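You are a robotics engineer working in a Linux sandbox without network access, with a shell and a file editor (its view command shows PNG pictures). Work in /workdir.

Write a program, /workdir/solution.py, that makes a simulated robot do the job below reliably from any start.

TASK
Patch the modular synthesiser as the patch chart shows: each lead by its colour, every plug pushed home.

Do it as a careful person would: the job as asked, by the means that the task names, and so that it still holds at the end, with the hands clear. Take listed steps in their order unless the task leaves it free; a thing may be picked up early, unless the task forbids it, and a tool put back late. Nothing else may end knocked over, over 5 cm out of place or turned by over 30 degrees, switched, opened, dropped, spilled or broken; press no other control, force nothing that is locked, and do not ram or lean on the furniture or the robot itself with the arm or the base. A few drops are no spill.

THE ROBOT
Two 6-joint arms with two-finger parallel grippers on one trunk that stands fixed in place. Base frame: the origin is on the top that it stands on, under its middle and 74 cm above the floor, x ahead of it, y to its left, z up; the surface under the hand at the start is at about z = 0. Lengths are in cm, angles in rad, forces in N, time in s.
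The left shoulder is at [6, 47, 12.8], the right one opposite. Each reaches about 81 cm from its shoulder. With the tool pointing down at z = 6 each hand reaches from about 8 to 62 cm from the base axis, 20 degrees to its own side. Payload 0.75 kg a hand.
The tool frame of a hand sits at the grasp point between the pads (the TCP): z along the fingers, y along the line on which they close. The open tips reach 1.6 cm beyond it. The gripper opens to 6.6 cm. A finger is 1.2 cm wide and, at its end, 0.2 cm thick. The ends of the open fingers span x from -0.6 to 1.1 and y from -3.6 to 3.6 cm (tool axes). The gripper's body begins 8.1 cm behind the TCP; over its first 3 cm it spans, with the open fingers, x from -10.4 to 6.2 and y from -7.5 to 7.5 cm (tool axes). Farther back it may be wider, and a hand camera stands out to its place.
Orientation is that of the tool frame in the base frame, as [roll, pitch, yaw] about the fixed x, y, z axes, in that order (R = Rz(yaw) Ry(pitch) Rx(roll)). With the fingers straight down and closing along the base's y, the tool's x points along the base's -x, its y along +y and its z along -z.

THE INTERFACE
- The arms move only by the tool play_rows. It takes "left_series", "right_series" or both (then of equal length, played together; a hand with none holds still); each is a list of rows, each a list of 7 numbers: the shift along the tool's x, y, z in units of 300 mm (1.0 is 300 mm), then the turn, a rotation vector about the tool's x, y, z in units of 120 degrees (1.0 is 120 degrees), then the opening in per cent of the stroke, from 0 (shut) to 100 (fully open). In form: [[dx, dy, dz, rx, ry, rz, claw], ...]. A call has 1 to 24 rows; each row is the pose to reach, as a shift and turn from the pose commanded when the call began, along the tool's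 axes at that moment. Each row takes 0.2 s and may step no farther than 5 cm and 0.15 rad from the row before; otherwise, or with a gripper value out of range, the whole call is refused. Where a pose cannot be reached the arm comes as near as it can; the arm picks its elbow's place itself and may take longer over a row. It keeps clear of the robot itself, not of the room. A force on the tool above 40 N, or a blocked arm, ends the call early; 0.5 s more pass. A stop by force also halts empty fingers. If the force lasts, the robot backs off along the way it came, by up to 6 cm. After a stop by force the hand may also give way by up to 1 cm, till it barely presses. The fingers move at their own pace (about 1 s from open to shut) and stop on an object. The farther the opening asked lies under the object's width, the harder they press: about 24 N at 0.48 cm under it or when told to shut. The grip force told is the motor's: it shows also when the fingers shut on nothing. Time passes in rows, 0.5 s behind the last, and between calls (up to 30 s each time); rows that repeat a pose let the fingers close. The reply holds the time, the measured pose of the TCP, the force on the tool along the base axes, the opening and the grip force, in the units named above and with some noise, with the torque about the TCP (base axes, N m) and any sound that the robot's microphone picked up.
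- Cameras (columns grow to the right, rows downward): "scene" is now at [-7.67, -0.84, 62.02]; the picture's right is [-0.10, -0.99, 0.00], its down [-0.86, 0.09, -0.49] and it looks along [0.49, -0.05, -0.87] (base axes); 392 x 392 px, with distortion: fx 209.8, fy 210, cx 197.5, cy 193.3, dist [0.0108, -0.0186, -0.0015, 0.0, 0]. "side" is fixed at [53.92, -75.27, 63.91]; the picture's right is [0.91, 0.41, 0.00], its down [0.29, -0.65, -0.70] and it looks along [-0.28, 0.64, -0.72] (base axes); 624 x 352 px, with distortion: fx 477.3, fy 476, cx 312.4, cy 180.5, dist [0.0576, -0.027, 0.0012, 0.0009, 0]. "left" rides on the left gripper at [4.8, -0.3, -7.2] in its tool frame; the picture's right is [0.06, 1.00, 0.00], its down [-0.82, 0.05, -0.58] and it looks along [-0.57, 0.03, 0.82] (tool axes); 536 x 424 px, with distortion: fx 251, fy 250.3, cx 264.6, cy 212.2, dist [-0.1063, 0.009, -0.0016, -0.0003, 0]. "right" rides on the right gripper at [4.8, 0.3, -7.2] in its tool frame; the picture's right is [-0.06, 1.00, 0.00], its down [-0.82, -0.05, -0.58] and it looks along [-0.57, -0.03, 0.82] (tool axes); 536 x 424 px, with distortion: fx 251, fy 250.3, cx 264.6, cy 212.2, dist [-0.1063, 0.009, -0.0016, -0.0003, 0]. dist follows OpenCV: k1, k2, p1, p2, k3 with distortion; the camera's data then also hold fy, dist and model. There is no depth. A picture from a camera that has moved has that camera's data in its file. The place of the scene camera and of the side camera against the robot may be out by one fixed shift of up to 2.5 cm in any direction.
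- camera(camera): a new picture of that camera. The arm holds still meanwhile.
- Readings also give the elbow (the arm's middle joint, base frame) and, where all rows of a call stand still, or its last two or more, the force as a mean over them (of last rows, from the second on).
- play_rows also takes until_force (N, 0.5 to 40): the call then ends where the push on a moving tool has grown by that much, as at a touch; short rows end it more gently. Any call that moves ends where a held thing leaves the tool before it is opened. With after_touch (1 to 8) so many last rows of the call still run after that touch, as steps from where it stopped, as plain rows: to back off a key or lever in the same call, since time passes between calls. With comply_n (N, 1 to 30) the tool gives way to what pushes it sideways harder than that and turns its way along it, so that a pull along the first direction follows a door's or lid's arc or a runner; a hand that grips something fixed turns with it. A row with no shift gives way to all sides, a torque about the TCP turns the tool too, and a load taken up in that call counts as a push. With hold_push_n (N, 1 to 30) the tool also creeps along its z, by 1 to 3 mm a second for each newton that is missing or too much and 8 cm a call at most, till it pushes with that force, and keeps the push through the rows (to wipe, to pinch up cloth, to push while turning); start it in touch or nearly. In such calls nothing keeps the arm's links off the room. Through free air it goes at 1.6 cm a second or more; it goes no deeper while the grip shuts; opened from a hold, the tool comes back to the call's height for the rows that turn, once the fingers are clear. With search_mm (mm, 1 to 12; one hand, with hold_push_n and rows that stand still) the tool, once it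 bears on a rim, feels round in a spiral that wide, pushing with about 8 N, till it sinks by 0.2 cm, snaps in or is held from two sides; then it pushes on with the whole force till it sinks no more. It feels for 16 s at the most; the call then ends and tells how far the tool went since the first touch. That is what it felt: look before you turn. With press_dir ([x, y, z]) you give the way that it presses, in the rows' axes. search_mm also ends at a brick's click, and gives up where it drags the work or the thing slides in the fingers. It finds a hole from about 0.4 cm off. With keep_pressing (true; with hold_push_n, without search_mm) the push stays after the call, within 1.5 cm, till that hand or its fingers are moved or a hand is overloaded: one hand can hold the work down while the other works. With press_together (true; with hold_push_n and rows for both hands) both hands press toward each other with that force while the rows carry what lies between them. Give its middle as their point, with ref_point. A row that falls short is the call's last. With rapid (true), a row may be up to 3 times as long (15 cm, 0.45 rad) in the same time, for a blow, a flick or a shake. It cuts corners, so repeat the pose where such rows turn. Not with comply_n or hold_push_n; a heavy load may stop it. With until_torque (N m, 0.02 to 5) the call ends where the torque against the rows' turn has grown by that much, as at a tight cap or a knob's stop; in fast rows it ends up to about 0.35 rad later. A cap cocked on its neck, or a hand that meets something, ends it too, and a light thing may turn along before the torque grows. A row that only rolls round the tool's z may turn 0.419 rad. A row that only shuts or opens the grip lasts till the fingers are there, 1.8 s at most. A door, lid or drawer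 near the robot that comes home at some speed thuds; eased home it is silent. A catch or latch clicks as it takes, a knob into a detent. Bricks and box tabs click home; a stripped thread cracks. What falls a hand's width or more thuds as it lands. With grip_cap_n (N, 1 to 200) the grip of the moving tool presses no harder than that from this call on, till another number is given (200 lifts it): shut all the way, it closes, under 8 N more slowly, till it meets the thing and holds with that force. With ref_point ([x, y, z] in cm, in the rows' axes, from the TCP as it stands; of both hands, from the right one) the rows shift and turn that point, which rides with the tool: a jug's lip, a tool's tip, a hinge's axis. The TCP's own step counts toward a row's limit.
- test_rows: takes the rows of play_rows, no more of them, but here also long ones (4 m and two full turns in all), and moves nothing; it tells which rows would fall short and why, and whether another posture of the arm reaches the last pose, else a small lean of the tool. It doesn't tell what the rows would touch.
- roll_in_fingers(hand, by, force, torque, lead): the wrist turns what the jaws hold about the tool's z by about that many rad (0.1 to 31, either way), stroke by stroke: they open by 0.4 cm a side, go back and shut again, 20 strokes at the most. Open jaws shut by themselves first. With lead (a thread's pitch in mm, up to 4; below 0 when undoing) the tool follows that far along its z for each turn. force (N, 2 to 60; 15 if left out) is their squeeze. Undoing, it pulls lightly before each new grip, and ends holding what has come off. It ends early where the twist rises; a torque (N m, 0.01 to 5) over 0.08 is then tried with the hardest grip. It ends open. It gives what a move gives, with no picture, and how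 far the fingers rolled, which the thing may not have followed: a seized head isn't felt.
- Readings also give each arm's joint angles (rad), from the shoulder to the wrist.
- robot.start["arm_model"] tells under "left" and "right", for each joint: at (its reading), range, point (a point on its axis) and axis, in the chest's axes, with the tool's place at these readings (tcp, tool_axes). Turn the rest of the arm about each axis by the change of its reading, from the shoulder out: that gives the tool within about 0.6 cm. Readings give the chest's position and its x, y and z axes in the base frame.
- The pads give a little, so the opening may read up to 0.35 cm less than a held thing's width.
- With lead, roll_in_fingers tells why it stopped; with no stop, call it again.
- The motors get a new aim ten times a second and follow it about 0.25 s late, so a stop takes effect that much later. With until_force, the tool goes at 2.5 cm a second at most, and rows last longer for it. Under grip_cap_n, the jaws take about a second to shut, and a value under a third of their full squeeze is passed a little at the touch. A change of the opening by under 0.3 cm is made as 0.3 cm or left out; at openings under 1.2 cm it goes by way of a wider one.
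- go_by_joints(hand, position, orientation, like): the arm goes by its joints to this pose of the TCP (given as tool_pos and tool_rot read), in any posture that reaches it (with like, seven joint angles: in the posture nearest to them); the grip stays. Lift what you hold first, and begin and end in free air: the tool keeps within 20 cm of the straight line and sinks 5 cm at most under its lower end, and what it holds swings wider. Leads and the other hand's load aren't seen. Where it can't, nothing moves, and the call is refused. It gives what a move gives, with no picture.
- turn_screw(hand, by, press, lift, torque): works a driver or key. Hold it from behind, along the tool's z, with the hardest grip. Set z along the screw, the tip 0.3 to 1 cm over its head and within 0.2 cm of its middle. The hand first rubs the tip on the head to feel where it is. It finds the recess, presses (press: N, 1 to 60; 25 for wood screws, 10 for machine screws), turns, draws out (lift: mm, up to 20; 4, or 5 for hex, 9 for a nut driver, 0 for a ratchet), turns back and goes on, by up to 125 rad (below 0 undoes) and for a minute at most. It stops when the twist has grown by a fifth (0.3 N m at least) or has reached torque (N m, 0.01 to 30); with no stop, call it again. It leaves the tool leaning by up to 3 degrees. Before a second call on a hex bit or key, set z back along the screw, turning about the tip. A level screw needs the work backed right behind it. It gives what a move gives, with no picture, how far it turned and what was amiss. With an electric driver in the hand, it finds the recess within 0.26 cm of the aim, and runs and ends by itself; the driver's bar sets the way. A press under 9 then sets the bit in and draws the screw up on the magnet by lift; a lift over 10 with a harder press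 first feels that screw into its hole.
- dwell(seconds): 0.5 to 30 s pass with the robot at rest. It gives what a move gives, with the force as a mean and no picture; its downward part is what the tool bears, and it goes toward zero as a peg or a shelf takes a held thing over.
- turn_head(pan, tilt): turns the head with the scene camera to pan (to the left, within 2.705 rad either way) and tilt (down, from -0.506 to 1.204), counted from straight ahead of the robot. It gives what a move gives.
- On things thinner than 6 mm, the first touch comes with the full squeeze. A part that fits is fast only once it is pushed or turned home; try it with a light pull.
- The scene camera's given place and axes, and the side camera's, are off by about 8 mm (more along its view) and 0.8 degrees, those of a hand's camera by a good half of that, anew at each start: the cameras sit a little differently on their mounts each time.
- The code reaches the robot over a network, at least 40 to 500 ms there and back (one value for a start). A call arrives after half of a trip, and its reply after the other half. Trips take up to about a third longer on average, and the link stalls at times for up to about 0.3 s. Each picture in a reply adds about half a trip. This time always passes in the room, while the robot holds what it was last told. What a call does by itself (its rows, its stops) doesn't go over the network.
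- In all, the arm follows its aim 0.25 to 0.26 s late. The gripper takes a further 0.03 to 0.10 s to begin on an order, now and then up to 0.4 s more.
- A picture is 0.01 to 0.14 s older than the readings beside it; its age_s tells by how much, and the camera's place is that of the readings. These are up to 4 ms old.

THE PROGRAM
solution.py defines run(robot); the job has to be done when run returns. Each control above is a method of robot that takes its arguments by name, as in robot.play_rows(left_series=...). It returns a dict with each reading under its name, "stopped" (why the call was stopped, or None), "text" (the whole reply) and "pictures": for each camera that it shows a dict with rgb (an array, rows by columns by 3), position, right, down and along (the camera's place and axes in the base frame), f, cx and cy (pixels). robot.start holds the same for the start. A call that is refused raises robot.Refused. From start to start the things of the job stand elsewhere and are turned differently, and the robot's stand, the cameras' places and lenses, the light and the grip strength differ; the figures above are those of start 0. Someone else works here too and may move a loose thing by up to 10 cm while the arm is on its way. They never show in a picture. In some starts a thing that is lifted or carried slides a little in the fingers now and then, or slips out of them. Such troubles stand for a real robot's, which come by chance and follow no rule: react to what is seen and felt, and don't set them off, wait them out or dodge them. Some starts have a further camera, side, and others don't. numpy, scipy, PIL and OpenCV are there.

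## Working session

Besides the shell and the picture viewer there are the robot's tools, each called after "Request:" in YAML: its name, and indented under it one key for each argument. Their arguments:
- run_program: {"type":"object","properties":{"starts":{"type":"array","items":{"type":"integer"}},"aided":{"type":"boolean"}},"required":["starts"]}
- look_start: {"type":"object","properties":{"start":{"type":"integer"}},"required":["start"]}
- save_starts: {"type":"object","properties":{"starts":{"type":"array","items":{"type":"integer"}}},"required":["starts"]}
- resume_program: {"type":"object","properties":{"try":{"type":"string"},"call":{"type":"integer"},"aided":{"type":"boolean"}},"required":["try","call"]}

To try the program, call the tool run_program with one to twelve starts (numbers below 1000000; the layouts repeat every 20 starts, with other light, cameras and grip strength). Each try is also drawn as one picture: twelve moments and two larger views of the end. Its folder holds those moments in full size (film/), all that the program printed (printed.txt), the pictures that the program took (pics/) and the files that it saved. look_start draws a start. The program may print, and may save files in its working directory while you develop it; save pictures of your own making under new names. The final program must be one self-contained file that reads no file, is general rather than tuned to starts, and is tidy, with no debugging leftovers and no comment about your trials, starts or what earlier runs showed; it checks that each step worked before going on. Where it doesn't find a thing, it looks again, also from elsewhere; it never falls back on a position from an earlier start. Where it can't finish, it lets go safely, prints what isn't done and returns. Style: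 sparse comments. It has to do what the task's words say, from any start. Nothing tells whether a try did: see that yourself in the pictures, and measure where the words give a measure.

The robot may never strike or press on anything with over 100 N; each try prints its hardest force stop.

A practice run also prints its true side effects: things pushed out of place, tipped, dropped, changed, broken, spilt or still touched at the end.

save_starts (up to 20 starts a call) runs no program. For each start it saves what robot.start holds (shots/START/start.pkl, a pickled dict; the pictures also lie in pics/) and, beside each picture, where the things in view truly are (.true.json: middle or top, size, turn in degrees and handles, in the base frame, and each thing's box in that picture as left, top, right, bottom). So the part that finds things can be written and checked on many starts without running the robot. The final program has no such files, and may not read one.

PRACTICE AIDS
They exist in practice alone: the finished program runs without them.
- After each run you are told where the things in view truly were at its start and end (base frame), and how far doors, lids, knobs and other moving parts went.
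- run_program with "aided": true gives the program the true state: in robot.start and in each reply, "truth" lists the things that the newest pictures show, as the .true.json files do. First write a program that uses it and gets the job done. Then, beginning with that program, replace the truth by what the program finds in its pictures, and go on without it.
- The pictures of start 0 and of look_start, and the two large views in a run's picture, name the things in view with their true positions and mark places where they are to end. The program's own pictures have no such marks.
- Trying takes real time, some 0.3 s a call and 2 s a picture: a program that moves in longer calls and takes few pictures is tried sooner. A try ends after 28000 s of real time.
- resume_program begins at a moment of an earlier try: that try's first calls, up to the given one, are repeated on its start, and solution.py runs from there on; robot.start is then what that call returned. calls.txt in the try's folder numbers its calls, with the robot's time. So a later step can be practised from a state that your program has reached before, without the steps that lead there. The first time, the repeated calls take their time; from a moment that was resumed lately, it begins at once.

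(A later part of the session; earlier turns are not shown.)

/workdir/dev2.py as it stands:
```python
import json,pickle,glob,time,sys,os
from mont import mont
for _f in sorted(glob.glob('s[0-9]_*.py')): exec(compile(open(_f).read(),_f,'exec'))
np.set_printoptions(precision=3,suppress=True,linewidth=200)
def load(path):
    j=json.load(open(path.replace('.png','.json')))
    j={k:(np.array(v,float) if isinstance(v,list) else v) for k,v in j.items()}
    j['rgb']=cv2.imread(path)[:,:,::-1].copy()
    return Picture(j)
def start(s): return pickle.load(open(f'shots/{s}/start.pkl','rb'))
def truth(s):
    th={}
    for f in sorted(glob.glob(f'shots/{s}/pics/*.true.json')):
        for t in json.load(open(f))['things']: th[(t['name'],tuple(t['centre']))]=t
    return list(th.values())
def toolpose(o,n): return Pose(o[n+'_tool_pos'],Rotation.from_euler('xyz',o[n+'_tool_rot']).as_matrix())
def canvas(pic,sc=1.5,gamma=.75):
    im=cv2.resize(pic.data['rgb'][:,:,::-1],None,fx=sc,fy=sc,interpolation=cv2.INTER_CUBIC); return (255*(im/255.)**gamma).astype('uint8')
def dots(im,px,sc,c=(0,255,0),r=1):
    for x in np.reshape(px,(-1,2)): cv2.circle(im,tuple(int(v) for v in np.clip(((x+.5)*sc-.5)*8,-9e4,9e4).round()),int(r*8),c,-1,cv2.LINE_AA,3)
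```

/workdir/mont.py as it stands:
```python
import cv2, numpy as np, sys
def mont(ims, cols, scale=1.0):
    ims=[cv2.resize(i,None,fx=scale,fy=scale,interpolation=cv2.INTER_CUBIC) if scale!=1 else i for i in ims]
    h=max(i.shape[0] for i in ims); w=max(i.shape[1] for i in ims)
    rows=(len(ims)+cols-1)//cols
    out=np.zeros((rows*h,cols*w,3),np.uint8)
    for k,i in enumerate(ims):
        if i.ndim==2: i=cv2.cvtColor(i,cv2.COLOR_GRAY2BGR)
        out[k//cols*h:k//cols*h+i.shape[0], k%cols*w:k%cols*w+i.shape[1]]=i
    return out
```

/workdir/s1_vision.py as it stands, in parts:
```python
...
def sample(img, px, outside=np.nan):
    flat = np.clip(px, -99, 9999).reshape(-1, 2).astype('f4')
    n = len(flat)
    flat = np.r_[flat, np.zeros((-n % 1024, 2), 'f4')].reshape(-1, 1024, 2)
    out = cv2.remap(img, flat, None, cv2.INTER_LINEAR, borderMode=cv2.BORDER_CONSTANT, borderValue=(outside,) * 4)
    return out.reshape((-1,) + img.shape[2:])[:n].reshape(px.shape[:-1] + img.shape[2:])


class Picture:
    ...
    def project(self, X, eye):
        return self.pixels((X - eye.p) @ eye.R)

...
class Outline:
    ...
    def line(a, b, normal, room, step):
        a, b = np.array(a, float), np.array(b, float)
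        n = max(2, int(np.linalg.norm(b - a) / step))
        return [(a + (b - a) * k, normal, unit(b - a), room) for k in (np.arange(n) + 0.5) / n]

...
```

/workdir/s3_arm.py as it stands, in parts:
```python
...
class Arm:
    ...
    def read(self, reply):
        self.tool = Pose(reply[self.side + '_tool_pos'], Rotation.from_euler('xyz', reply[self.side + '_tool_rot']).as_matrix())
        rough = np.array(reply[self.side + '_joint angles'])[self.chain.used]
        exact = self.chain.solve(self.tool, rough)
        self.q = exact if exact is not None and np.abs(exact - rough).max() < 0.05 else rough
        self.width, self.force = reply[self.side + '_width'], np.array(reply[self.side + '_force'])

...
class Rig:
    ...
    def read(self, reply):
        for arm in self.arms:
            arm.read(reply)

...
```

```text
    self.play({arm: np.transpose([np.interp(t * lengths[arm][-1], lengths[arm], column) for column in rows.T])
    ~~~~~~~~~^^^^^^^^^^^^^^^^^^^^^^^^^^^^^^^^^^^^^^^^^^^^^^^^^^^^^^^^^^^^^^^^^^^^^^^^^^^^^^^^^^^^^^^^^^^^^^^^^
  File "solution.py", line 481, in play
    raise Setback(f"a move was cut short: {reply['stopped'] or 'out of reach'}")
<run_path>.Setback: a move was cut short: stopped in row 9 (left hand): the arm was blocked (upper arm on something outside); the commanded pose is now the measured one

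[1 2s] real time 2.03 cpu 0.36

start 23: the program ran to its end; ended at 3 s after 1 calls; force stops 0; side effects: none; picture: runs/005_start23/film.png
truly, at the start (base frame, cm): red synth lead middle [25.3, 21.8, 0.2]; red plug middle [17.6, 23.7, 0.5], turned 89.0 degrees; red plug middle [17.6, 20.1, 0.5], turned 89.0 degrees; yellow synth lead middle [20.4, -15.6, 0.2]; yellow plug middle [12.5, -15.8, 0.5], turned 104.0 degrees; yellow plug middle [13.4, -19.3, 0.5], turned 104.0 degrees; blue synth lead middle [49.5, 27.3, 0.2]; blue plug middle [41.6, 27.9, 0.5], turned 99.0 degrees; blue plug middle [42.2, 24.3, 0.5], turned 99.0 degrees; green synth lead middle [34.3, -34.1, 0.2]; green plug middle [26.4, -34.1, 0.5], turned 103.0 degrees; green plug middle [27.2, -37.6, 0.5], turned 103.0 degrees; purple synth lead middle [54.6, 18.7, 0.2]; purple plug middle [46.8, 19.7, 0.5], turned 96.0 degrees; purple plug middle [47.2, 16.1, 0.5], turned 96.0 degrees; modular synthesiser middle [31.7, -1.9, 3.1], turned -80.0 degrees
truly, at the end (base frame, cm): red synth lead middle [25.3, 21.8, 0.2]; red plug middle [17.6, 23.7, 0.5], turned 89.0 degrees; red plug middle [17.6, 20.1, 0.5], turned 89.0 degrees; yellow synth lead middle [20.4, -15.6, 0.2]; yellow plug middle [12.5, -15.8, 0.5], turned 104.0 degrees; yellow plug middle [13.4, -19.3, 0.5], turned 104.0 degrees; blue synth lead middle [49.5, 27.3, 0.2]; blue plug middle [41.6, 27.9, 0.5], turned 99.0 degrees; blue plug middle [42.2, 24.3, 0.5], turned 99.0 degrees; green synth lead middle [34.3, -34.1, 0.2]; green plug middle [26.4, -34.1, 0.5], turned 103.0 degrees; green plug middle [27.2, -37.6, 0.5], turned 103.0 degrees; purple synth lead middle [54.6, 18.7, 0.2]; purple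 plug middle [46.8, 19.7, 0.5], turned 96.0 degrees; purple plug middle [47.2, 16.1, 0.5], turned 96.0 degrees; yellow block middle [21.5, -47.8, 1.3], turned -95.0 degrees
[1 2s] TEXT ['the left upper arm leant on something, up to 66 N', 'hardest press of base, trunk or arm so far: 66 N', 'stops so far: 1', 'stopped in row 10 (left hand): the arm was blocked (upper arm on something outside); the commanded pose is now the measured one']
Traceback (most recent call last):
  File "solution.py", line 613, in run
    (globals().get('experiment') or real_run)(robot)
    ~~~~~~~~~~~~~~~~~~~~~~~~~~~~~~~~~~~~~~~~~^^^^^^^
  File "solution.py", line 623, in experiment
    rig.follow({a:a.path(Pose([18,30*a.sign,18],tool_axes(0,0))) for a in rig.arms})
    ~~~~~~~~~~^^^^^^^^^^^^^^^^^^^^^^^^^^^^^^^^^^^^^^^^^^^^^^^^^^^^^^^^^^^^^^^^^^^^^^
  File "solution.py", line 493, in follow
    self.play({arm: np.transpose([np.interp(t * lengths[arm][-1], lengths[arm], column) for column in rows.T])
    ~~~~~~~~~^^^^^^^^^^^^^^^^^^^^^^^^^^^^^^^^^^^^^^^^^^^^^^^^^^^^^^^^^^^^^^^^^^^^^^^^^^^^^^^^^^^^^^^^^^^^^^^^^
  File "solution.py", line 481, in play
    raise Setback(f"a move was cut short: {reply['stopped'] or 'out of reach'}")
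<run_path>.Setback: a move was cut short: stopped in row 10 (left hand): the arm was blocked (upper arm on something outside); the commanded pose is now the measured one
Traceback (most recent call last):
  File "solution.py", line 613, in run
    (globals().get('experiment') or real_run)(robot)
    ~~~~~~~~~~~~~~~~~~~~~~~~~~~~~~~~~~~~~~~~~^^^^^^^
  File "solution.py", line 623, in experiment
    rig.follow({a:a.path(Pose([18,30*a.sign,18],tool_axes(0,0))) for a in rig.arms})
    ~~~~~~~~~~^^^^^^^^^^^^^^^^^^^^^^^^^^^^^^^^^^^^^^^^^^^^^^^^^^^^^^^^^^^^^^^^^^^^^^
  File "solution.py", line 493, in follow
    self.play({arm: np.transpose([np.interp(t * lengths[arm][-1], lengths[arm], column) for column in rows.T])
    ~~~~~~~~~^^^^^^^^^^^^^^^^^^^^^^^^^^^^^^^^^^^^^^^^^^^^^^^^^^^^^^^^^^^^^^^^^^^^^^^^^^^^^^^^^^^^^^^^^^^^^^^^^
  File "solution.py", line 481, in play
    raise Setback(f"a move was cut short: {reply['stopped'] or 'out of reach'}")
<run_path>.Setback: a move was cut short: stopped in row 10 (left hand): the arm was blocked (upper arm on something outside); the commanded pose is now the measured one

[1 2s] real time 1.72 cpu 0.38

start 24: the program ran to its end; ended at 3 s after 1 calls; force stops 0; side effects: none; picture: runs/005_start24/film.png
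truly, at the start (base frame, cm): red synth lead middle [24.7, 7.5, 0.2]; red plug middle [19.1, 13.1, 0.5], turned 59.0 degrees; red plug middle [17.2, 10.0, 0.5], turned 59.0 degrees; yellow synth lead middle [16.6, -20.0, 0.2]; yellow plug middle [10.6, -14.9, 0.5], turned 62.0 degrees; yellow plug middle [8.9, -18.1, 0.5], turned 62.0 degrees; blue synth lead middle [49.4, 27.9, 0.2]; blue plug middle [41.5, 28.9, 0.5], turned 96.0 degrees; blue plug middle [41.9, 25.3, 0.5], turned 96.0 degrees; green synth lead middle [42.7, -33.5, 0.2]; green plug middle [34.9, -32.1, 0.5], turned 93.0 degrees; green plug middle [35.1, -35.7, 0.5], turned 93.0 degrees; purple synth lead middle [56.6, 13.9, 0.2]; purple plug middle [50.2, 18.5, 0.5], turned 68.0 degrees; purple plug middle [48.8, 15.2, 0.5], turned 68.0 degrees; modular synthesiser middle [32.4, -3.7, 3.1], turned -97.0 degrees
truly, at the end (base frame, cm): red synth lead middle [24.7, 7.5, 0.2]; red plug middle [19.1, 13.1, 0.5], turned 59.0 degrees; red plug middle [17.2, 10.0, 0.5], turned 59.0 degrees; yellow synth lead middle [16.6, -20.0, 0.2]; yellow plug middle [10.6, -14.9, 0.5], turned 62.0 degrees; yellow plug middle [8.9, -18.1, 0.5], turned 62.0 degrees; blue synth lead middle [49.4, 27.9, 0.2]; blue plug middle [41.5, 28.9, 0.5], turned 96.0 degrees; blue plug middle [41.9, 25.3, 0.5], turned 96.0 degrees; green synth lead middle [42.7, -33.5, 0.2]; green plug middle [34.9, -32.1, 0.5], turned 93.0 degrees; green plug middle [35.1, -35.7, 0.5], turned 93.0 degrees; purple synth lead middle [56.6, 13.9, 0.2]; purple plug middle [50.2, 18.5, 0.5], turned 68.0 degrees; purple plug middle [48.8, 15.2, 0.5], turned 68.0 degrees; yellow block middle [21.5, -47.8, 1.3], turned -95.0 degrees
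[1 2s] TEXT ['the left upper arm leant on something, up to 49 N', 'hardest press of base, trunk or arm so far: 43 N', 'stops so far: 1', 'stopped in row 10 (left hand): the arm was blocked (upper arm on something outside); the commanded pose is now the measured one']
Traceback (most recent call last):
  File "solution.py", line 613, in run
    (globals().get('experiment') or real_run)(robot)
    ~~~~~~~~~~~~~~~~~~~~~~~~~~~~~~~~~~~~~~~~~^^^^^^^
  File "solution.py", line 623, in experiment
    rig.follow({a:a.path(Pose([18,30*a.sign,18],tool_axes(0,0))) for a in rig.arms})
    ~~~~~~~~~~^^^^^^^^^^^^^^^^^^^^^^^^^^^^^^^^^^^^^^^^^^^^^^^^^^^^^^^^^^^^^^^^^^^^^^
  File "solution.py", line 493, in follow
    self.play({arm: np.transpose([np.interp(t * lengths[arm][-1], lengths[arm], column) for column in rows.T])
    ~~~~~~~~~^^^^^^^^^^^^^^^^^^^^^^^^^^^^^^^^^^^^^^^^^^^^^^^^^^^^^^^^^^^^^^^^^^^^^^^^^^^^^^^^^^^^^^^^^^^^^^^^^
  File "solution.py", line 481, in play
    raise Setback(f"a move was cut short: {reply['stopped'] or 'out of reach'}")
<run_path>.Setback: a move was cut short: stopped in row 10 (left hand): the arm was blocked (upper arm on something outside); the commanded pose is now the measured one
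Traceback (most recent call last):
  File "solution.py", line 613, in run
    (globals().get('experiment') or real_run)(robot)
    ~~~~~~~~~~~~~~~~~~~~~~~~~~~~~~~~~~~~~~~~~^^^^^^^
  File "solution.py", line 623, in experiment
    rig.follow({a:a.path(Pose([18,30*a.sign,18],tool_axes(0,0))) for a in rig.arms})
    ~~~~~~~~~~^^^^^^^^^^^^^^^^^^^^^^^^^^^^^^^^^^^^^^^^^^^^^^^^^^^^^^^^^^^^^^^^^^^^^^
  File "solution.py", line 493, in follow
    self.play({arm: np.transpose([np.interp(t * lengths[arm][-1], lengths[arm], column) for column in rows.T])
    ~~~~~~~~~^^^^^^^^^^^^^^^^^^^^^^^^^^^^^^^^^^^^^^^^^^^^^^^^^^^^^^^^^^^^^^^^^^^^^^^^^^^^^^^^^^^^^^^^^^^^^^^^^
  File "solution.py", line 481, in play
    raise Setback(f"a move was cut short: {reply['stopped'] or 'out of reach'}")
<run_path>.Setback: a move was cut short: stopped in row 10 (left hand): the arm was blocked (upper arm on something outside); the commanded pose is now the measured one

[1 2s] real time 2.25 cpu 0.37

start 25: the program ran to its end; ended at 3 s after 1 calls; force stops 0; side effects: none; picture: runs/005_start25/film.png
truly, at the start (base frame, cm): red synth lead middle [21.5, 14.0, 0.2]; red plug middle [13.8, 12.2, 0.5], turned 116.0 degrees; red plug middle [15.4, 9.0, 0.5], turned 116.0 degrees; yellow synth lead middle [24.6, -20.8, 0.2]; yellow plug middle [16.9, -19.0, 0.5], turned 89.0 degrees; yellow plug middle [16.8, -22.6, 0.5], turned 89.0 degrees; blue synth lead middle [44.3, 25.5, 0.2]; blue plug middle [38.2, 30.7, 0.5], turned 63.0 degrees; blue plug middle [36.6, 27.5, 0.5], turned 63.0 degrees; green synth lead middle [31.0, -27.5, 0.2]; green plug middle [23.4, -29.6, 0.5], turned 118.0 degrees; green plug middle [25.1, -32.8, 0.5], turned 118.0 degrees; purple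 synth lead middle [58.7, 20.7, 0.2]; purple plug middle [50.8, 21.7, 0.5], turned 96.0 degrees; purple plug middle [51.2, 18.1, 0.5], turned 96.0 degrees; modular synthesiser middle [36.1, -2.7, 3.1], turned -86.0 degrees
truly, at the end (base frame, cm): red synth lead middle [21.5, 14.0, 0.2]; red plug middle [13.8, 12.2, 0.5], turned 116.0 degrees; red plug middle [15.4, 9.0, 0.5], turned 116.0 degrees; yellow synth lead middle [24.6, -20.8, 0.2]; yellow plug middle [16.9, -19.0, 0.5], turned 89.0 degrees; yellow plug middle [16.8, -22.6, 0.5], turned 89.0 degrees; blue synth lead middle [44.3, 25.5, 0.2]; blue plug middle [38.2, 30.7, 0.5], turned 63.0 degrees; blue plug middle [36.6, 27.5, 0.5], turned 63.0 degrees; green synth lead middle [31.0, -27.5, 0.2]; green plug middle [23.4, -29.6, 0.5], turned 118.0 degrees; green plug middle [25.1, -32.8, 0.5], turned 118.0 degrees; purple synth lead middle [58.7, 20.7, 0.2]; purple plug middle [50.8, 21.7, 0.5], turned 96.0 degrees; purple plug middle [51.2, 18.1, 0.5], turned 96.0 degrees; yellow block middle [21.5, -47.8, 1.3], turned -95.0 degrees
[1 2s] TEXT ['the left upper arm leant on something, up to 37 N', 'hardest press of base, trunk or arm so far: 32 N', 'stops so far: 1', 'stopped in row 10 (left hand): the arm was blocked (upper arm on something outside); the commanded pose is now the measured one']
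Traceback (most recent call last):
  File "solution.py", line 613, in run
    (globals().get('experiment') or real_run)(robot)
    ~~~~~~~~~~~~~~~~~~~~~~~~~~~~~~~~~~~~~~~~~^^^^^^^
  File "solution.py", line 623, in experiment
    rig.follow({a:a.path(Pose([18,30*a.sign,18],tool_axes(0,0))) for a in rig.arms})
    ~~~~~~~~~~^^^^^^^^^^^^^^^^^^^^^^^^^^^^^^^^^^^^^^^^^^^^^^^^^^^^^^^^^^^^^^^^^^^^^^
  File "solution.py", line 493, in follow
    self.play({arm: np.transpose([np.interp(t * lengths[arm][-1], lengths[arm], column) for column in rows.T])
    ~~~~~~~~~^^^^^^^^^^^^^^^^^^^^^^^^^^^^^^^^^^^^^^^^^^^^^^^^^^^^^^^^^^^^^^^^^^^^^^^^^^^^^^^^^^^^^^^^^^^^^^^^^
  File "solution.py", line 481, in play
    raise Setback(f"a move was cut short: {reply['stopped'] or 'out of reach'}")
<run_path>.Setback: a move was cut short: stopped in row 10 (left hand): the arm was blocked (upper arm on something outside); the commanded pose is now the measured one
Traceback (most recent call last):
  File "solution.py", line 613, in run
    (globals().get('experiment') or real_run)(robot)
    ~~~~~~~~~~~~~~~~~~~~~~~~~~~~~~~~~~~~~~~~~^^^^^^^
  File "solution.py", line 623, in experiment
    rig.follow({a:a.path(Pose([18,30*a.sign,18],tool_axes(0,0))) for a in rig.arms})
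    ~~~~~~~~~~^^^^^^^^^^^^^^^^^^^^^^^^^^^^^^^^^^^^^^^^^^^^^^^^^^^^^^^^^^^^^^^^^^^^^^
  File "solution.py", line 493, in follow
    self.play({arm: np.transpose([np.interp(t * lengths[arm][-1], lengths[arm], column) for column in rows.T])
    ~~~~~~~~~^^^^^^^^^^^^^^^^^^^^^^^^^^^^^^^^^^^^^^^^^^^^^^^^^^^^^^^^^^^^^^^^^^^^^^^^^^^^^^^^^^^^^^^^^^^^^^^^^
  File "solution.py", line 481, in play
    raise Setback(f"a move was cut short: {reply['stopped'] or 'out of reach'}")
<run_path>.Setback: a move was cut short: stopped in row 10 (left hand): the arm was blocked (upper arm on something outside); the commanded pose is now the measured one

[1 2s] real time 1.82 cpu 0.36

start 26: the program ran to its end; ended at 3 s after 1 calls; force stops 0; side effects: none; picture: runs/005_start26/film.png
truly, at the start (base frame, cm): red synth lead middle [21.9, 16.8, 0.2]; red plug middle [15.2, 21.0, 0.5], turned 71.0 degrees; red plug middle [14.0, 17.6, 0.5], turned 71.0 degrees; yellow synth lead middle [31.3, -28.0, 0.2]; yellow plug middle [23.8, -25.5, 0.5], turned 85.0 degrees; yellow plug middle [23.5, -29.1, 0.5], turned 85.0 degrees; blue synth lead middle [46.9, 27.8, 0.2]; blue plug middle [39.6, 30.9, 0.5], turned 80.0 degrees; blue plug middle [39.0, 27.3, 0.5], turned 80.0 degrees; green synth lead middle [45.1, -32.4, 0.2]; green plug middle [37.2, -33.0, 0.5], turned 107.0 degrees; green plug middle [38.3, -36.4, 0.5], turned 107.0 degrees; purple synth lead middle [59.8, 15.9, 0.2]; purple plug middle [52.2, 13.6, 0.5], turned 119.0 degrees; purple plug middle [54.0, 10.5, 0.5], turned 119.0 degrees; modular synthesiser middle [31.8, -3.2, 3.1], turned -111.0 degrees
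truly, at the end (base frame, cm): red synth lead middle [21.9, 16.8, 0.2]; red plug middle [15.2, 21.0, 0.5], turned 71.0 degrees; red plug middle [14.0, 17.6, 0.5], turned 71.0 degrees; yellow synth lead middle [31.3, -28.0, 0.2]; yellow plug middle [23.8, -25.5, 0.5], turned 85.0 degrees; yellow plug middle [23.5, -29.1, 0.5], turned 85.0 degrees; blue synth lead middle [46.9, 27.8, 0.2]; blue plug middle [39.6, 30.9, 0.5], turned 80.0 degrees; blue plug middle [39.0, 27.3, 0.5], turned 80.0 degrees; green synth lead middle [45.1, -32.4, 0.2]; green plug middle [37.2, -33.0, 0.5], turned 107.0 degrees; green plug middle [38.3, -36.4, 0.5], turned 107.0 degrees; purple synth lead middle [59.8, 15.9, 0.2]; purple plug middle [52.2, 13.6, 0.5], turned 119.0 degrees; purple plug middle [54.0, 10.5, 0.5], turned 119.0 degrees; yellow block middle [21.5, -47.8, 1.3], turned -95.0 degrees
[1 2s] TEXT ['the left upper arm leant on something, up to 49 N', 'hardest press of base, trunk or arm so far: 42 N', 'stops so far: 1', 'stopped in row 9 (left hand): the arm was blocked (upper arm on something outside); the commanded pose is now the measured one']
Traceback (most recent call last):
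  File "solution.py", line 613, in run
    (globals().get('experiment') or real_run)(robot)
    ~~~~~~~~~~~~~~~~~~~~~~~~~~~~~~~~~~~~~~~~~^^^^^^^
  File "solution.py", line 623, in experiment
    rig.follow({a:a.path(Pose([18,30*a.sign,18],tool_axes(0,0))) for a in rig.arms})
    ~~~~~~~~~~^^^^^^^^^^^^^^^^^^^^^^^^^^^^^^^^^^^^^^^^^^^^^^^^^^^^^^^^^^^^^^^^^^^^^^
  File "solution.py", line 493, in follow
    self.play({arm: np.transpose([np.interp(t * lengths[arm][-1], lengths[arm], column) for column in rows.T])
    ~~~~~~~~~^^^^^^^^^^^^^^^^^^^^^^^^^^^^^^^^^^^^^^^^^^^^^^^^^^^^^^^^^^^^^^^^^^^^^^^^^^^^^^^^^^^^^^^^^^^^^^^^^
  File "solution.py", line 481, in play
    raise Setback(f"a move was cut short: {reply['stopped'] or 'out of reach'}")
<run_path>.Setback: a move was cut short: stopped in row 9 (left hand): the arm was blocked (upper arm on something outside); the commanded pose is now the measured one
Traceback (most recent call last):
  File "solution.py", line 613, in run
    (globals().get('experiment') or real_run)(robot)
    ~~~~~~~~~~~~~~~~~~~~~~~~~~~~~~~~~~~~~~~~~^^^^^^^
  File "solution.py", line 623, in experiment
    rig.follow({a:a.path(Pose([18,30*a.sign,18],tool_axes(0,0))) for a in rig.arms})
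    ~~~~~~~~~~^^^^^^^^^^^^^^^^^^^^^^^^^^^^^^^^^^^^^^^^^^^^^^^^^^^^^^^^^^^^^^^^^^^^^^
  File "solution.py", line 493, in follow
    self.play({arm: np.transpose([np.interp(t * lengths[arm][-1], lengths[arm], column) for column in rows.T])
    ~~~~~~~~~^^^^^^^^^^^^^^^^^^^^^^^^^^^^^^^^^^^^^^^^^^^^^^^^^^^^^^^^^^^^^^^^^^^^^^^^^^^^^^^^^^^^^^^^^^^^^^^^^
  File "solution.py", line 481, in play
    raise Setback(f"a move was cut short: {reply['stopped'] or 'out of reach'}")
<run_path>.Setback: a move was cut short: stopped in row 9 (left hand): the arm was blocked (upper arm on something outside); the commanded pose is now the measured one

[1 2s] real time 1.66 cpu 0.37

start 27: the program ran to its end; ended at 3 s after 1 calls; force stops 0; side effects: none; picture: runs/005_start27/film.png
truly, at the start (base frame, cm): red synth lead middle [23.1, 18.6, 0.2]; red plug middle [15.7, 21.7, 0.5], turned 81.0 degrees; red plug middle [15.2, 18.1, 0.5], turned 81.0 degrees; yellow synth lead middle [18.8, -17.3, 0.2]; yellow plug middle [13.2, -11.4, 0.5], turned 71.0 degrees; yellow plug middle [12.0, -14.8, 0.5], turned 71.0 degrees; blue synth lead middle [33.5, 32.7, 0.2]; blue plug middle [25.7, 33.8, 0.5], turned 95.0 degrees; blue plug middle [26.0, 30.2, 0.5], turned 95.0 degrees; green synth lead middle [38.8, -30.1, 0.2]; green plug middle [31.1, -31.6, 0.5], turned 114.0 degrees; green plug middle [32.5, -34.9, 0.5], turned 114.0 degrees; purple synth lead middle [50.7, 17.6, 0.2]; purple plug middle [44.2, 22.1, 0.5], turned 68.0 degrees; purple plug middle [42.8, 18.8, 0.5], turned 68.0 degrees; modular synthesiser middle [31.7, -2.6, 3.1], turned -105.0 degrees
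truly, at the end (base frame, cm): red synth lead middle [23.1, 18.6, 0.2]; red plug middle [15.7, 21.7, 0.5], turned 81.0 degrees; red plug middle [15.2, 18.1, 0.5], turned 81.0 degrees; yellow synth lead middle [18.8, -17.3, 0.2]; yellow plug middle [13.2, -11.4, 0.5], turned 71.0 degrees; yellow plug middle [12.0, -14.8, 0.5], turned 71.0 degrees; blue synth lead middle [33.5, 32.7, 0.2]; blue plug middle [25.7, 33.8, 0.5], turned 95.0 degrees; blue plug middle [26.0, 30.2, 0.5], turned 95.0 degrees; green synth lead middle [38.8, -30.1, 0.2]; green plug middle [31.1, -31.6, 0.5], turned 114.0 degrees; green plug middle [32.5, -34.9, 0.5], turned 114.0 degrees; purple synth lead middle [50.7, 17.6, 0.2]; purple plug middle [44.2, 22.1, 0.5], turned 68.0 degrees; purple plug middle [42.8, 18.8, 0.5], turned 68.0 degrees; yellow block middle [21.5, -47.8, 1.3], turned -95.0 degrees
[1 3s] TEXT ['the left upper arm leant on something, up to 42 N', 'hardest press of base, trunk or arm so far: 37 N', 'stops so far: 1', 'stopped in row 10 (left hand): the arm was blocked (upper arm on something outside); the commanded pose is now the measured one']
Traceback (most recent call last):
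  File "solution.py", line 613, in run
    (globals().get('experiment') or real_run)(robot)
    ~~~~~~~~~~~~~~~~~~~~~~~~~~~~~~~~~~~~~~~~~^^^^^^^
  File "solution.py", line 623, in experiment
    rig.follow({a:a.path(Pose([18,30*a.sign,18],tool_axes(0,0))) for a in rig.arms})
    ~~~~~~~~~~^^^^^^^^^^^^^^^^^^^^^^^^^^^^^^^^^^^^^^^^^^^^^^^^^^^^^^^^^^^^^^^^^^^^^^
  File "solution.py", line 493, in follow
    self.play({arm: np.transpose([np.interp(t * lengths[arm][-1], lengths[arm], column) for column in rows.T])
    ~~~~~~~~~^^^^^^^^^^^^^^^^^^^^^^^^^^^^^^^^^^^^^^^^^^^^^^^^^^^^^^^^^^^^^^^^^^^^^^^^^^^^^^^^^^^^^^^^^^^^^^^^^
  File "solution.py", line 481, in play
    raise Setback(f"a move was cut short: {reply['stopped'] or 'out of reach'}")
<run_path>.Setback: a move was cut short: stopped in row 10 (left hand): the arm was blocked (upper arm on something outside); the commanded pose is now the measured one
Traceback (most recent call last):
  File "solution.py", line 613, in run
    (globals().get('experiment') or real_run)(robot)
    ~~~~~~~~~~~~~~~~~~~~~~~~~~~~~~~~~~~~~~~~~^^^^^^^
  File "solution.py", line 623, in experiment
    rig.follow({a:a.path(Pose([18,30*a.sign,18],tool_axes(0,0))) for a in rig.arms})
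    ~~~~~~~~~~^^^^^^^^^^^^^^^^^^^^^^^^^^^^^^^^^^^^^^^^^^^^^^^^^^^^^^^^^^^^^^^^^^^^^^
  File "solution.py", line 493, in follow
    self.play({arm: np.transpose([np.interp(t * lengths[arm][-1], lengths[arm], column) for column in rows.T])
    ~~~~~~~~~^^^^^^^^^^^^^^^^^^^^^^^^^^^^^^^^^^^^^^^^^^^^^^^^^^^^^^^^^^^^^^^^^^^^^^^^^^^^^^^^^^^^^^^^^^^^^^^^^
  File "solution.py", line 481, in play
    raise Setback(f"a move was cut short: {reply['stopped'] or 'out of reach'}")
<run_path>.Setback: a move was cut short: stopped in row 10 (left hand): the arm was blocked (upper arm on something outside); the commanded pose is now the measured one

[1 3s] real time 2.33 cpu 0.39

start 28: the program ran to its end; ended at 3 s after 1 calls; force stops 0; side effects: none; picture: runs/005_start28/film.png
truly, at the start (base frame, cm): red synth lead middle [21.0, 21.7, 0.2]; red plug middle [13.7, 18.5, 0.5], turned 127.0 degrees; red plug middle [15.9, 15.6, 0.5], turned 127.0 degrees; yellow synth lead middle [22.3, -21.7, 0.2]; yellow plug middle [14.4, -21.4, 0.5], turned 101.0 degrees; yellow plug middle [15.1, -24.9, 0.5], turned 101.0 degrees; blue synth lead middle [34.9, 32.0, 0.2]; blue plug middle [27.4, 29.6, 0.5], turned 121.0 degrees; blue plug middle [29.2, 26.5, 0.5], turned 121.0 degrees; green synth lead middle [42.2, -32.4, 0.2]; green plug middle [35.2, -28.9, 0.5], turned 86.0 degrees; green plug middle [35.0, -32.5, 0.5], turned 86.0 degrees; purple synth lead middle [56.2, 16.0, 0.2]; purple plug middle [48.8, 18.6, 0.5], turned 84.0 degrees; purple plug middle [48.4, 15.0, 0.5], turned 84.0 degrees; modular synthesiser middle [32.9, -1.2, 3.1], turned -89.0 degrees
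truly, at the end (base frame, cm): red synth lead middle [21.0, 21.7, 0.2]; red plug middle [13.7, 18.5, 0.5], turned 127.0 degrees; red plug middle [15.9, 15.6, 0.5], turned 127.0 degrees; yellow synth lead middle [22.3, -21.7, 0.2]; yellow plug middle [14.4, -21.4, 0.5], turned 101.0 degrees; yellow plug middle [15.1, -24.9, 0.5], turned 101.0 degrees; blue synth lead middle [34.9, 32.0, 0.2]; blue plug middle [27.4, 29.6, 0.5], turned 121.0 degrees; blue plug middle [29.2, 26.5, 0.5], turned 121.0 degrees; green synth lead middle [42.2, -32.4, 0.2]; green plug middle [35.2, -28.9, 0.5], turned 86.0 degrees; green plug middle [35.0, -32.5, 0.5], turned 86.0 degrees; purple synth lead middle [56.2, 16.0, 0.2]; purple plug middle [48.8, 18.6, 0.5], turned 84.0 degrees; purple plug middle [48.4, 15.0, 0.5], turned 84.0 degrees; yellow block middle [21.5, -47.8, 1.3], turned -95.0 degrees
[1 2s] TEXT ['the left upper arm leant on something, up to 48 N', 'hardest press of base, trunk or arm so far: 43 N', 'stops so far: 1', 'stopped in row 9 (left hand): the arm was blocked (upper arm on something outside); the commanded pose is now the measured one']
Traceback (most recent call last):
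  File "solution.py", line 613, in run
    (globals().get('experiment') or real_run)(robot)
    ~~~~~~~~~~~~~~~~~~~~~~~~~~~~~~~~~~~~~~~~~^^^^^^^
  File "solution.py", line 623, in experiment
    rig.follow({a:a.path(Pose([18,30*a.sign,18],tool_axes(0,0))) for a in rig.arms})
    ~~~~~~~~~~^^^^^^^^^^^^^^^^^^^^^^^^^^^^^^^^^^^^^^^^^^^^^^^^^^^^^^^^^^^^^^^^^^^^^^
  File "solution.py", line 493, in follow
    self.play({arm: np.transpose([np.interp(t * lengths[arm][-1], lengths[arm], column) for column in rows.T])
    ~~~~~~~~~^^^^^^^^^^^^^^^^^^^^^^^^^^^^^^^^^^^^^^^^^^^^^^^^^^^^^^^^^^^^^^^^^^^^^^^^^^^^^^^^^^^^^^^^^^^^^^^^^
  File "solution.py", line 481, in play
    raise Setback(f"a move was cut short: {reply['stopped'] or 'out of reach'}")
<run_path>.Setback: a move was cut short: stopped in row 9 (left hand): the arm was blocked (upper arm on something outside); the commanded pose is now the measured one
Traceback (most recent call last):
  File "solution.py", line 613, in run
    (globals().get('experiment') or real_run)(robot)
    ~~~~~~~~~~~~~~~~~~~~~~~~~~~~~~~~~~~~~~~~~^^^^^^^
  File "solution.py", line 623, in experiment
    rig.follow({a:a.path(Pose([18,30*a.sign,18],tool_axes(0,0))) for a in rig.arms})
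    ~~~~~~~~~~^^^^^^^^^^^^^^^^^^^^^^^^^^^^^^^^^^^^^^^^^^^^^^^^^^^^^^^^^^^^^^^^^^^^^^
  File "solution.py", line 493, in follow
    self.play({arm: np.transpose([np.interp(t * lengths[arm][-1], lengths[arm], column) for column in rows.T])
    ~~~~~~~~~^^^^^^^^^^^^^^^^^^^^^^^^^^^^^^^^^^^^^^^^^^^^^^^^^^^^^^^^^^^^^^^^^^^^^^^^^^^^^^^^^^^^^^^^^^^^^^^^^
  File "solution.py", line 481, in play
    raise Setback(f"a move was cut short: {reply['stopped'] or 'out of reach'}")
<run_path>.Setback: a move was cut short: stopped in row 9 (left hand): the arm was blocked (upper arm on something outside); the commanded pose is now the measured one

[1 2s] real time 1.87 cpu 0.38

start 29: the program ran to its end; ended at 3 s after 1 calls; force stops 0; side effects: none; picture: runs/005_start29/film.png
truly, at the start (base frame, cm): red synth lead middle [23.6, 15.5, 0.2]; red plug middle [15.7, 16.2, 0.5], turned 99.0 degrees; red plug middle [16.3, 12.7, 0.5], turned 99.0 degrees; yellow synth lead middle [36.2, -25.9, 0.2]; yellow plug middle [28.5, -24.0, 0.5], turned 89.0 degrees; yellow plug middle [28.5, -27.6, 0.5], turned 89.0 degrees; blue synth lead middle [28.1, 32.2, 0.2]; blue plug middle [20.3, 30.9, 0.5], turned 113.0 degrees; blue plug middle [21.7, 27.5, 0.5], turned 113.0 degrees; green synth lead middle [39.7, -37.4, 0.2]; green plug middle [31.9, -36.4, 0.5], turned 96.0 degrees; green plug middle [32.2, -39.9, 0.5], turned 96.0 degrees; purple synth lead middle [58.1, 16.7, 0.2]; purple plug middle [50.6, 19.4, 0.5], turned 83.0 degrees; purple plug middle [50.2, 15.8, 0.5], turned 83.0 degrees; modular synthesiser middle [34.5, -3.9, 3.1], turned -92.0 degrees
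truly, at the end (base frame, cm): red synth lead middle [23.6, 15.5, 0.2]; red plug middle [15.7, 16.2, 0.5], turned 99.0 degrees; red plug middle [16.3, 12.7, 0.5], turned 99.0 degrees; yellow synth lead middle [36.2, -25.9, 0.2]; yellow plug middle [28.5, -24.0, 0.5], turned 89.0 degrees; yellow plug middle [28.5, -27.6, 0.5], turned 89.0 degrees; blue synth lead middle [28.1, 32.2, 0.2]; blue plug middle [20.3, 30.9, 0.5], turned 113.0 degrees; blue plug middle [21.7, 27.5, 0.5], turned 113.0 degrees; green synth lead middle [39.7, -37.4, 0.2]; green plug middle [31.9, -36.4, 0.5], turned 96.0 degrees; green plug middle [32.2, -39.9, 0.5], turned 96.0 degrees; purple synth lead middle [58.1, 16.7, 0.2]; purple plug middle [50.6, 19.4, 0.5], turned 83.0 degrees; purple plug middle [50.2, 15.8, 0.5], turned 83.0 degrees; yellow block middle [21.5, -47.8, 1.3], turned -95.0 degrees
[1 2s] TEXT ['the left upper arm leant on something, up to 81 N', 'hardest press of base, trunk or arm so far: 80 N', 'stops so far: 1', 'stopped in row 9 (left hand): the arm was blocked (upper arm on something outside); the commanded pose is now the measured one']
Traceback (most recent call last):
  File "solution.py", line 613, in run
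    (globals().get('experiment') or real_run)(robot)
    ~~~~~~~~~~~~~~~~~~~~~~~~~~~~~~~~~~~~~~~~~^^^^^^^
  File "solution.py", line 623, in experiment
    rig.follow({a:a.path(Pose([18,30*a.sign,18],tool_axes(0,0))) for a in rig.arms})
    ~~~~~~~~~~^^^^^^^^^^^^^^^^^^^^^^^^^^^^^^^^^^^^^^^^^^^^^^^^^^^^^^^^^^^^^^^^^^^^^^
  File "solution.py", line 493, in follow
    self.play({arm: np.transpose([np.interp(t * lengths[arm][-1], lengths[arm], column) for column in rows.T])
    ~~~~~~~~~^^^^^^^^^^^^^^^^^^^^^^^^^^^^^^^^^^^^^^^^^^^^^^^^^^^^^^^^^^^^^^^^^^^^^^^^^^^^^^^^^^^^^^^^^^^^^^^^^
  File "solution.py", line 481, in play
    raise Setback(f"a move was cut short: {reply['stopped'] or 'out of reach'}")
<run_path>.Setback: a move was cut short: stopped in row 9 (left hand): the arm was blocked (upper arm on something outside); the commanded pose is now the measured one
Traceback (most recent call last):
  File "solution.py", line 613, in run
    (globals().get('experiment') or real_run)(robot)
    ~~~~~~~~~~~~~~~~~~~~~~~~~~~~~~~~~~~~~~~~~^^^^^^^
  File "solution.py", line 623, in experiment
    rig.follow({a:a.path(Pose([18,30*a.sign,18],tool_axes(0,0))) for a in rig.arms})
    ~~~~~~~~~~^^^^^^^^^^^^^^^^^^^^^^^^^^^^^^^^^^^^^^^^^^^^^^^^^^^^^^^^^^^^^^^^^^^^^^
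  File "solution.py", line 493, in follow
    self.play({arm: np.transpose([np.interp(t * lengths[arm][-1], lengths[arm], column) for column in rows.T])
    ~~~~~~~~~^^^^^^^^^^^^^^^^^^^^^^^^^^^^^^^^^^^^^^^^^^^^^^^^^^^^^^^^^^^^^^^^^^^^^^^^^^^^^^^^^^^^^^^^^^^^^^^^^
  File "solution.py", line 481, in play
    raise Setback(f"a move was cut short: {reply['stopped'] or 'out of reach'}")
<run_path>.Setback: a move was cut short: stopped in row 9 (left hand): the arm was blocked (upper arm on something outside); the commanded pose is now the measured one

[1 2s] real time 2.22 cpu 0.34
```

View /workdir/runs/005_start22/film.png

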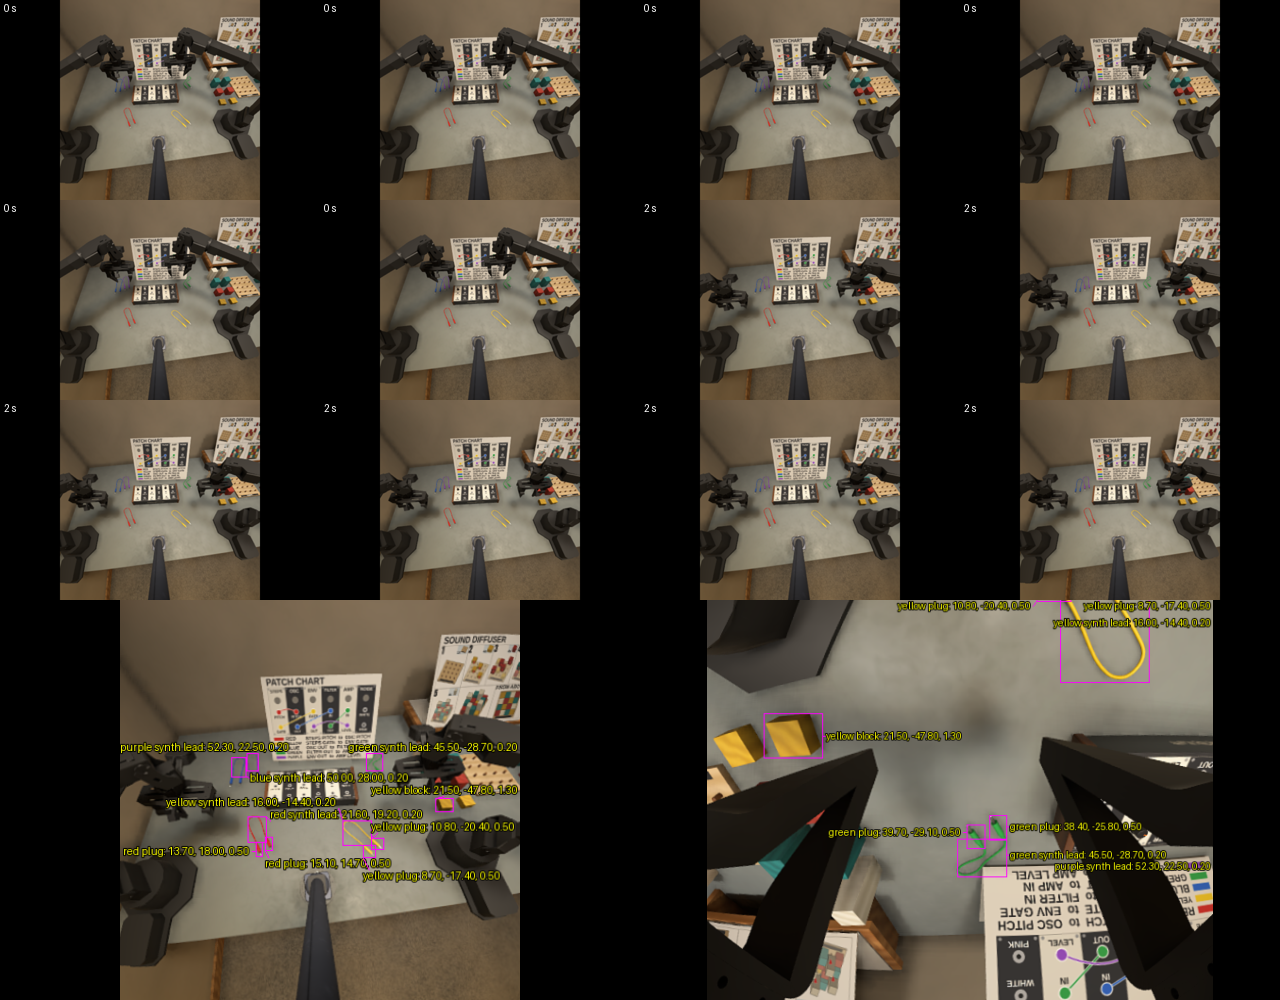

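```bash
cd /workdir && sed -i '/        traceback.print_exc()/d' devhooks.py && python3 - <<'E'
import pickle,glob,numpy as np
np.set_printoptions(precision=2,suppress=True,linewidth=200)
for r in sorted(glob.glob('runs/005*')):
    L=pickle.load(open(r+'/log.pkl','rb')); print(r,L[0]['q'],L[0]['p'],L[1]['q'][:3])
E
ls runs/005_start22/film runs/005_start22/pics
```

```text
runs/005_start20 [ 0.94 -0.42  2.13  0.    1.45  0.94] [19.23 28.73 18.59] [ 0.95 -0.44  2.15]
runs/005_start21 [ 0.95 -0.42  2.16  0.    1.43  0.95] [18.94 28.89 17.69] [ 0.95 -0.45  2.15]
runs/005_start22 [ 0.94 -0.4   2.14  0.    1.43  0.95] [19.44 28.62 17.83] [ 0.95 -0.43  2.14]
runs/005_start23 [ 0.94 -0.37  2.07 -0.    1.45  0.94] [20.26 27.46 18.99] [ 0.95 -0.37  2.08]
runs/005_start24 [ 0.88 -0.39  2.11  0.    1.43  0.91] [20.9  28.71 18.33] [ 0.95 -0.38  2.1 ]
runs/005_start25 [ 0.94 -0.4   2.11  0.    1.44  0.94] [19.72 28.19 18.62] [ 0.95 -0.4   2.12]
runs/005_start26 [ 0.93 -0.39  2.12  0.    1.43  0.94] [19.95 28.24 18.22] [ 0.94 -0.41  2.12]
runs/005_start27 [ 0.93 -0.4   2.11 -0.    1.45  0.93] [19.87 28.45 18.79] [ 0.96 -0.39  2.09]
runs/005_start28 [ 0.93 -0.38  2.11  0.01  1.43  0.94] [19.96 27.92 18.39] [ 0.95 -0.4   2.1 ]
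runs/005_start29 [ 0.94 -0.38  2.1  -0.    1.44  0.94] [20.13 27.71 18.46] [ 0.94 -0.37  2.08]
runs/005_start22/film:
00_0s.png
01_0s.png
02_0s.png
03_0s.png
04_0s.png
05_0s.png
06_2s.png
07_2s.png
08_2s.png
09_2s.png
10_2s.png
11_2s.png

runs/005_start22/pics:
000_left.json
000_left.png
000_right.json
000_right.png
000_scene.json
000_scene.png
000_side.json
000_side.png
```

```bash
cd /workdir && cat > t7.py <<'E'
exec(open('dev2.py').read())
ims=[]
for s in (2,3,7,10,13,17):
    pic=Picture(start(s)['pictures']['scene'])
    X,Y=np.meshgrid(np.arange(85,-15,-1/4),np.arange(80,-80,-1/4),indexing='ij')
    im=sample(pic.data['rgb'].astype('f4'),pic.project(np.stack([X,Y,0*X],-1),pic.pose),0)
    im=(255*(im[...,::-1]/255)**.6).astype('u1').copy()
    for y in (60,50,0,-60): cv2.line(im,((80-y)*4,0),((80-y)*4,400),(0,255,0),1)
    for x in (70,0): cv2.line(im,(0,(85-x)*4),(640,(85-x)*4),(0,255,0),1)
    ims.append(im)
cv2.imwrite('v/a.png',mont(ims,2))
E
python3 t7.py
```

```text
(no output)
```

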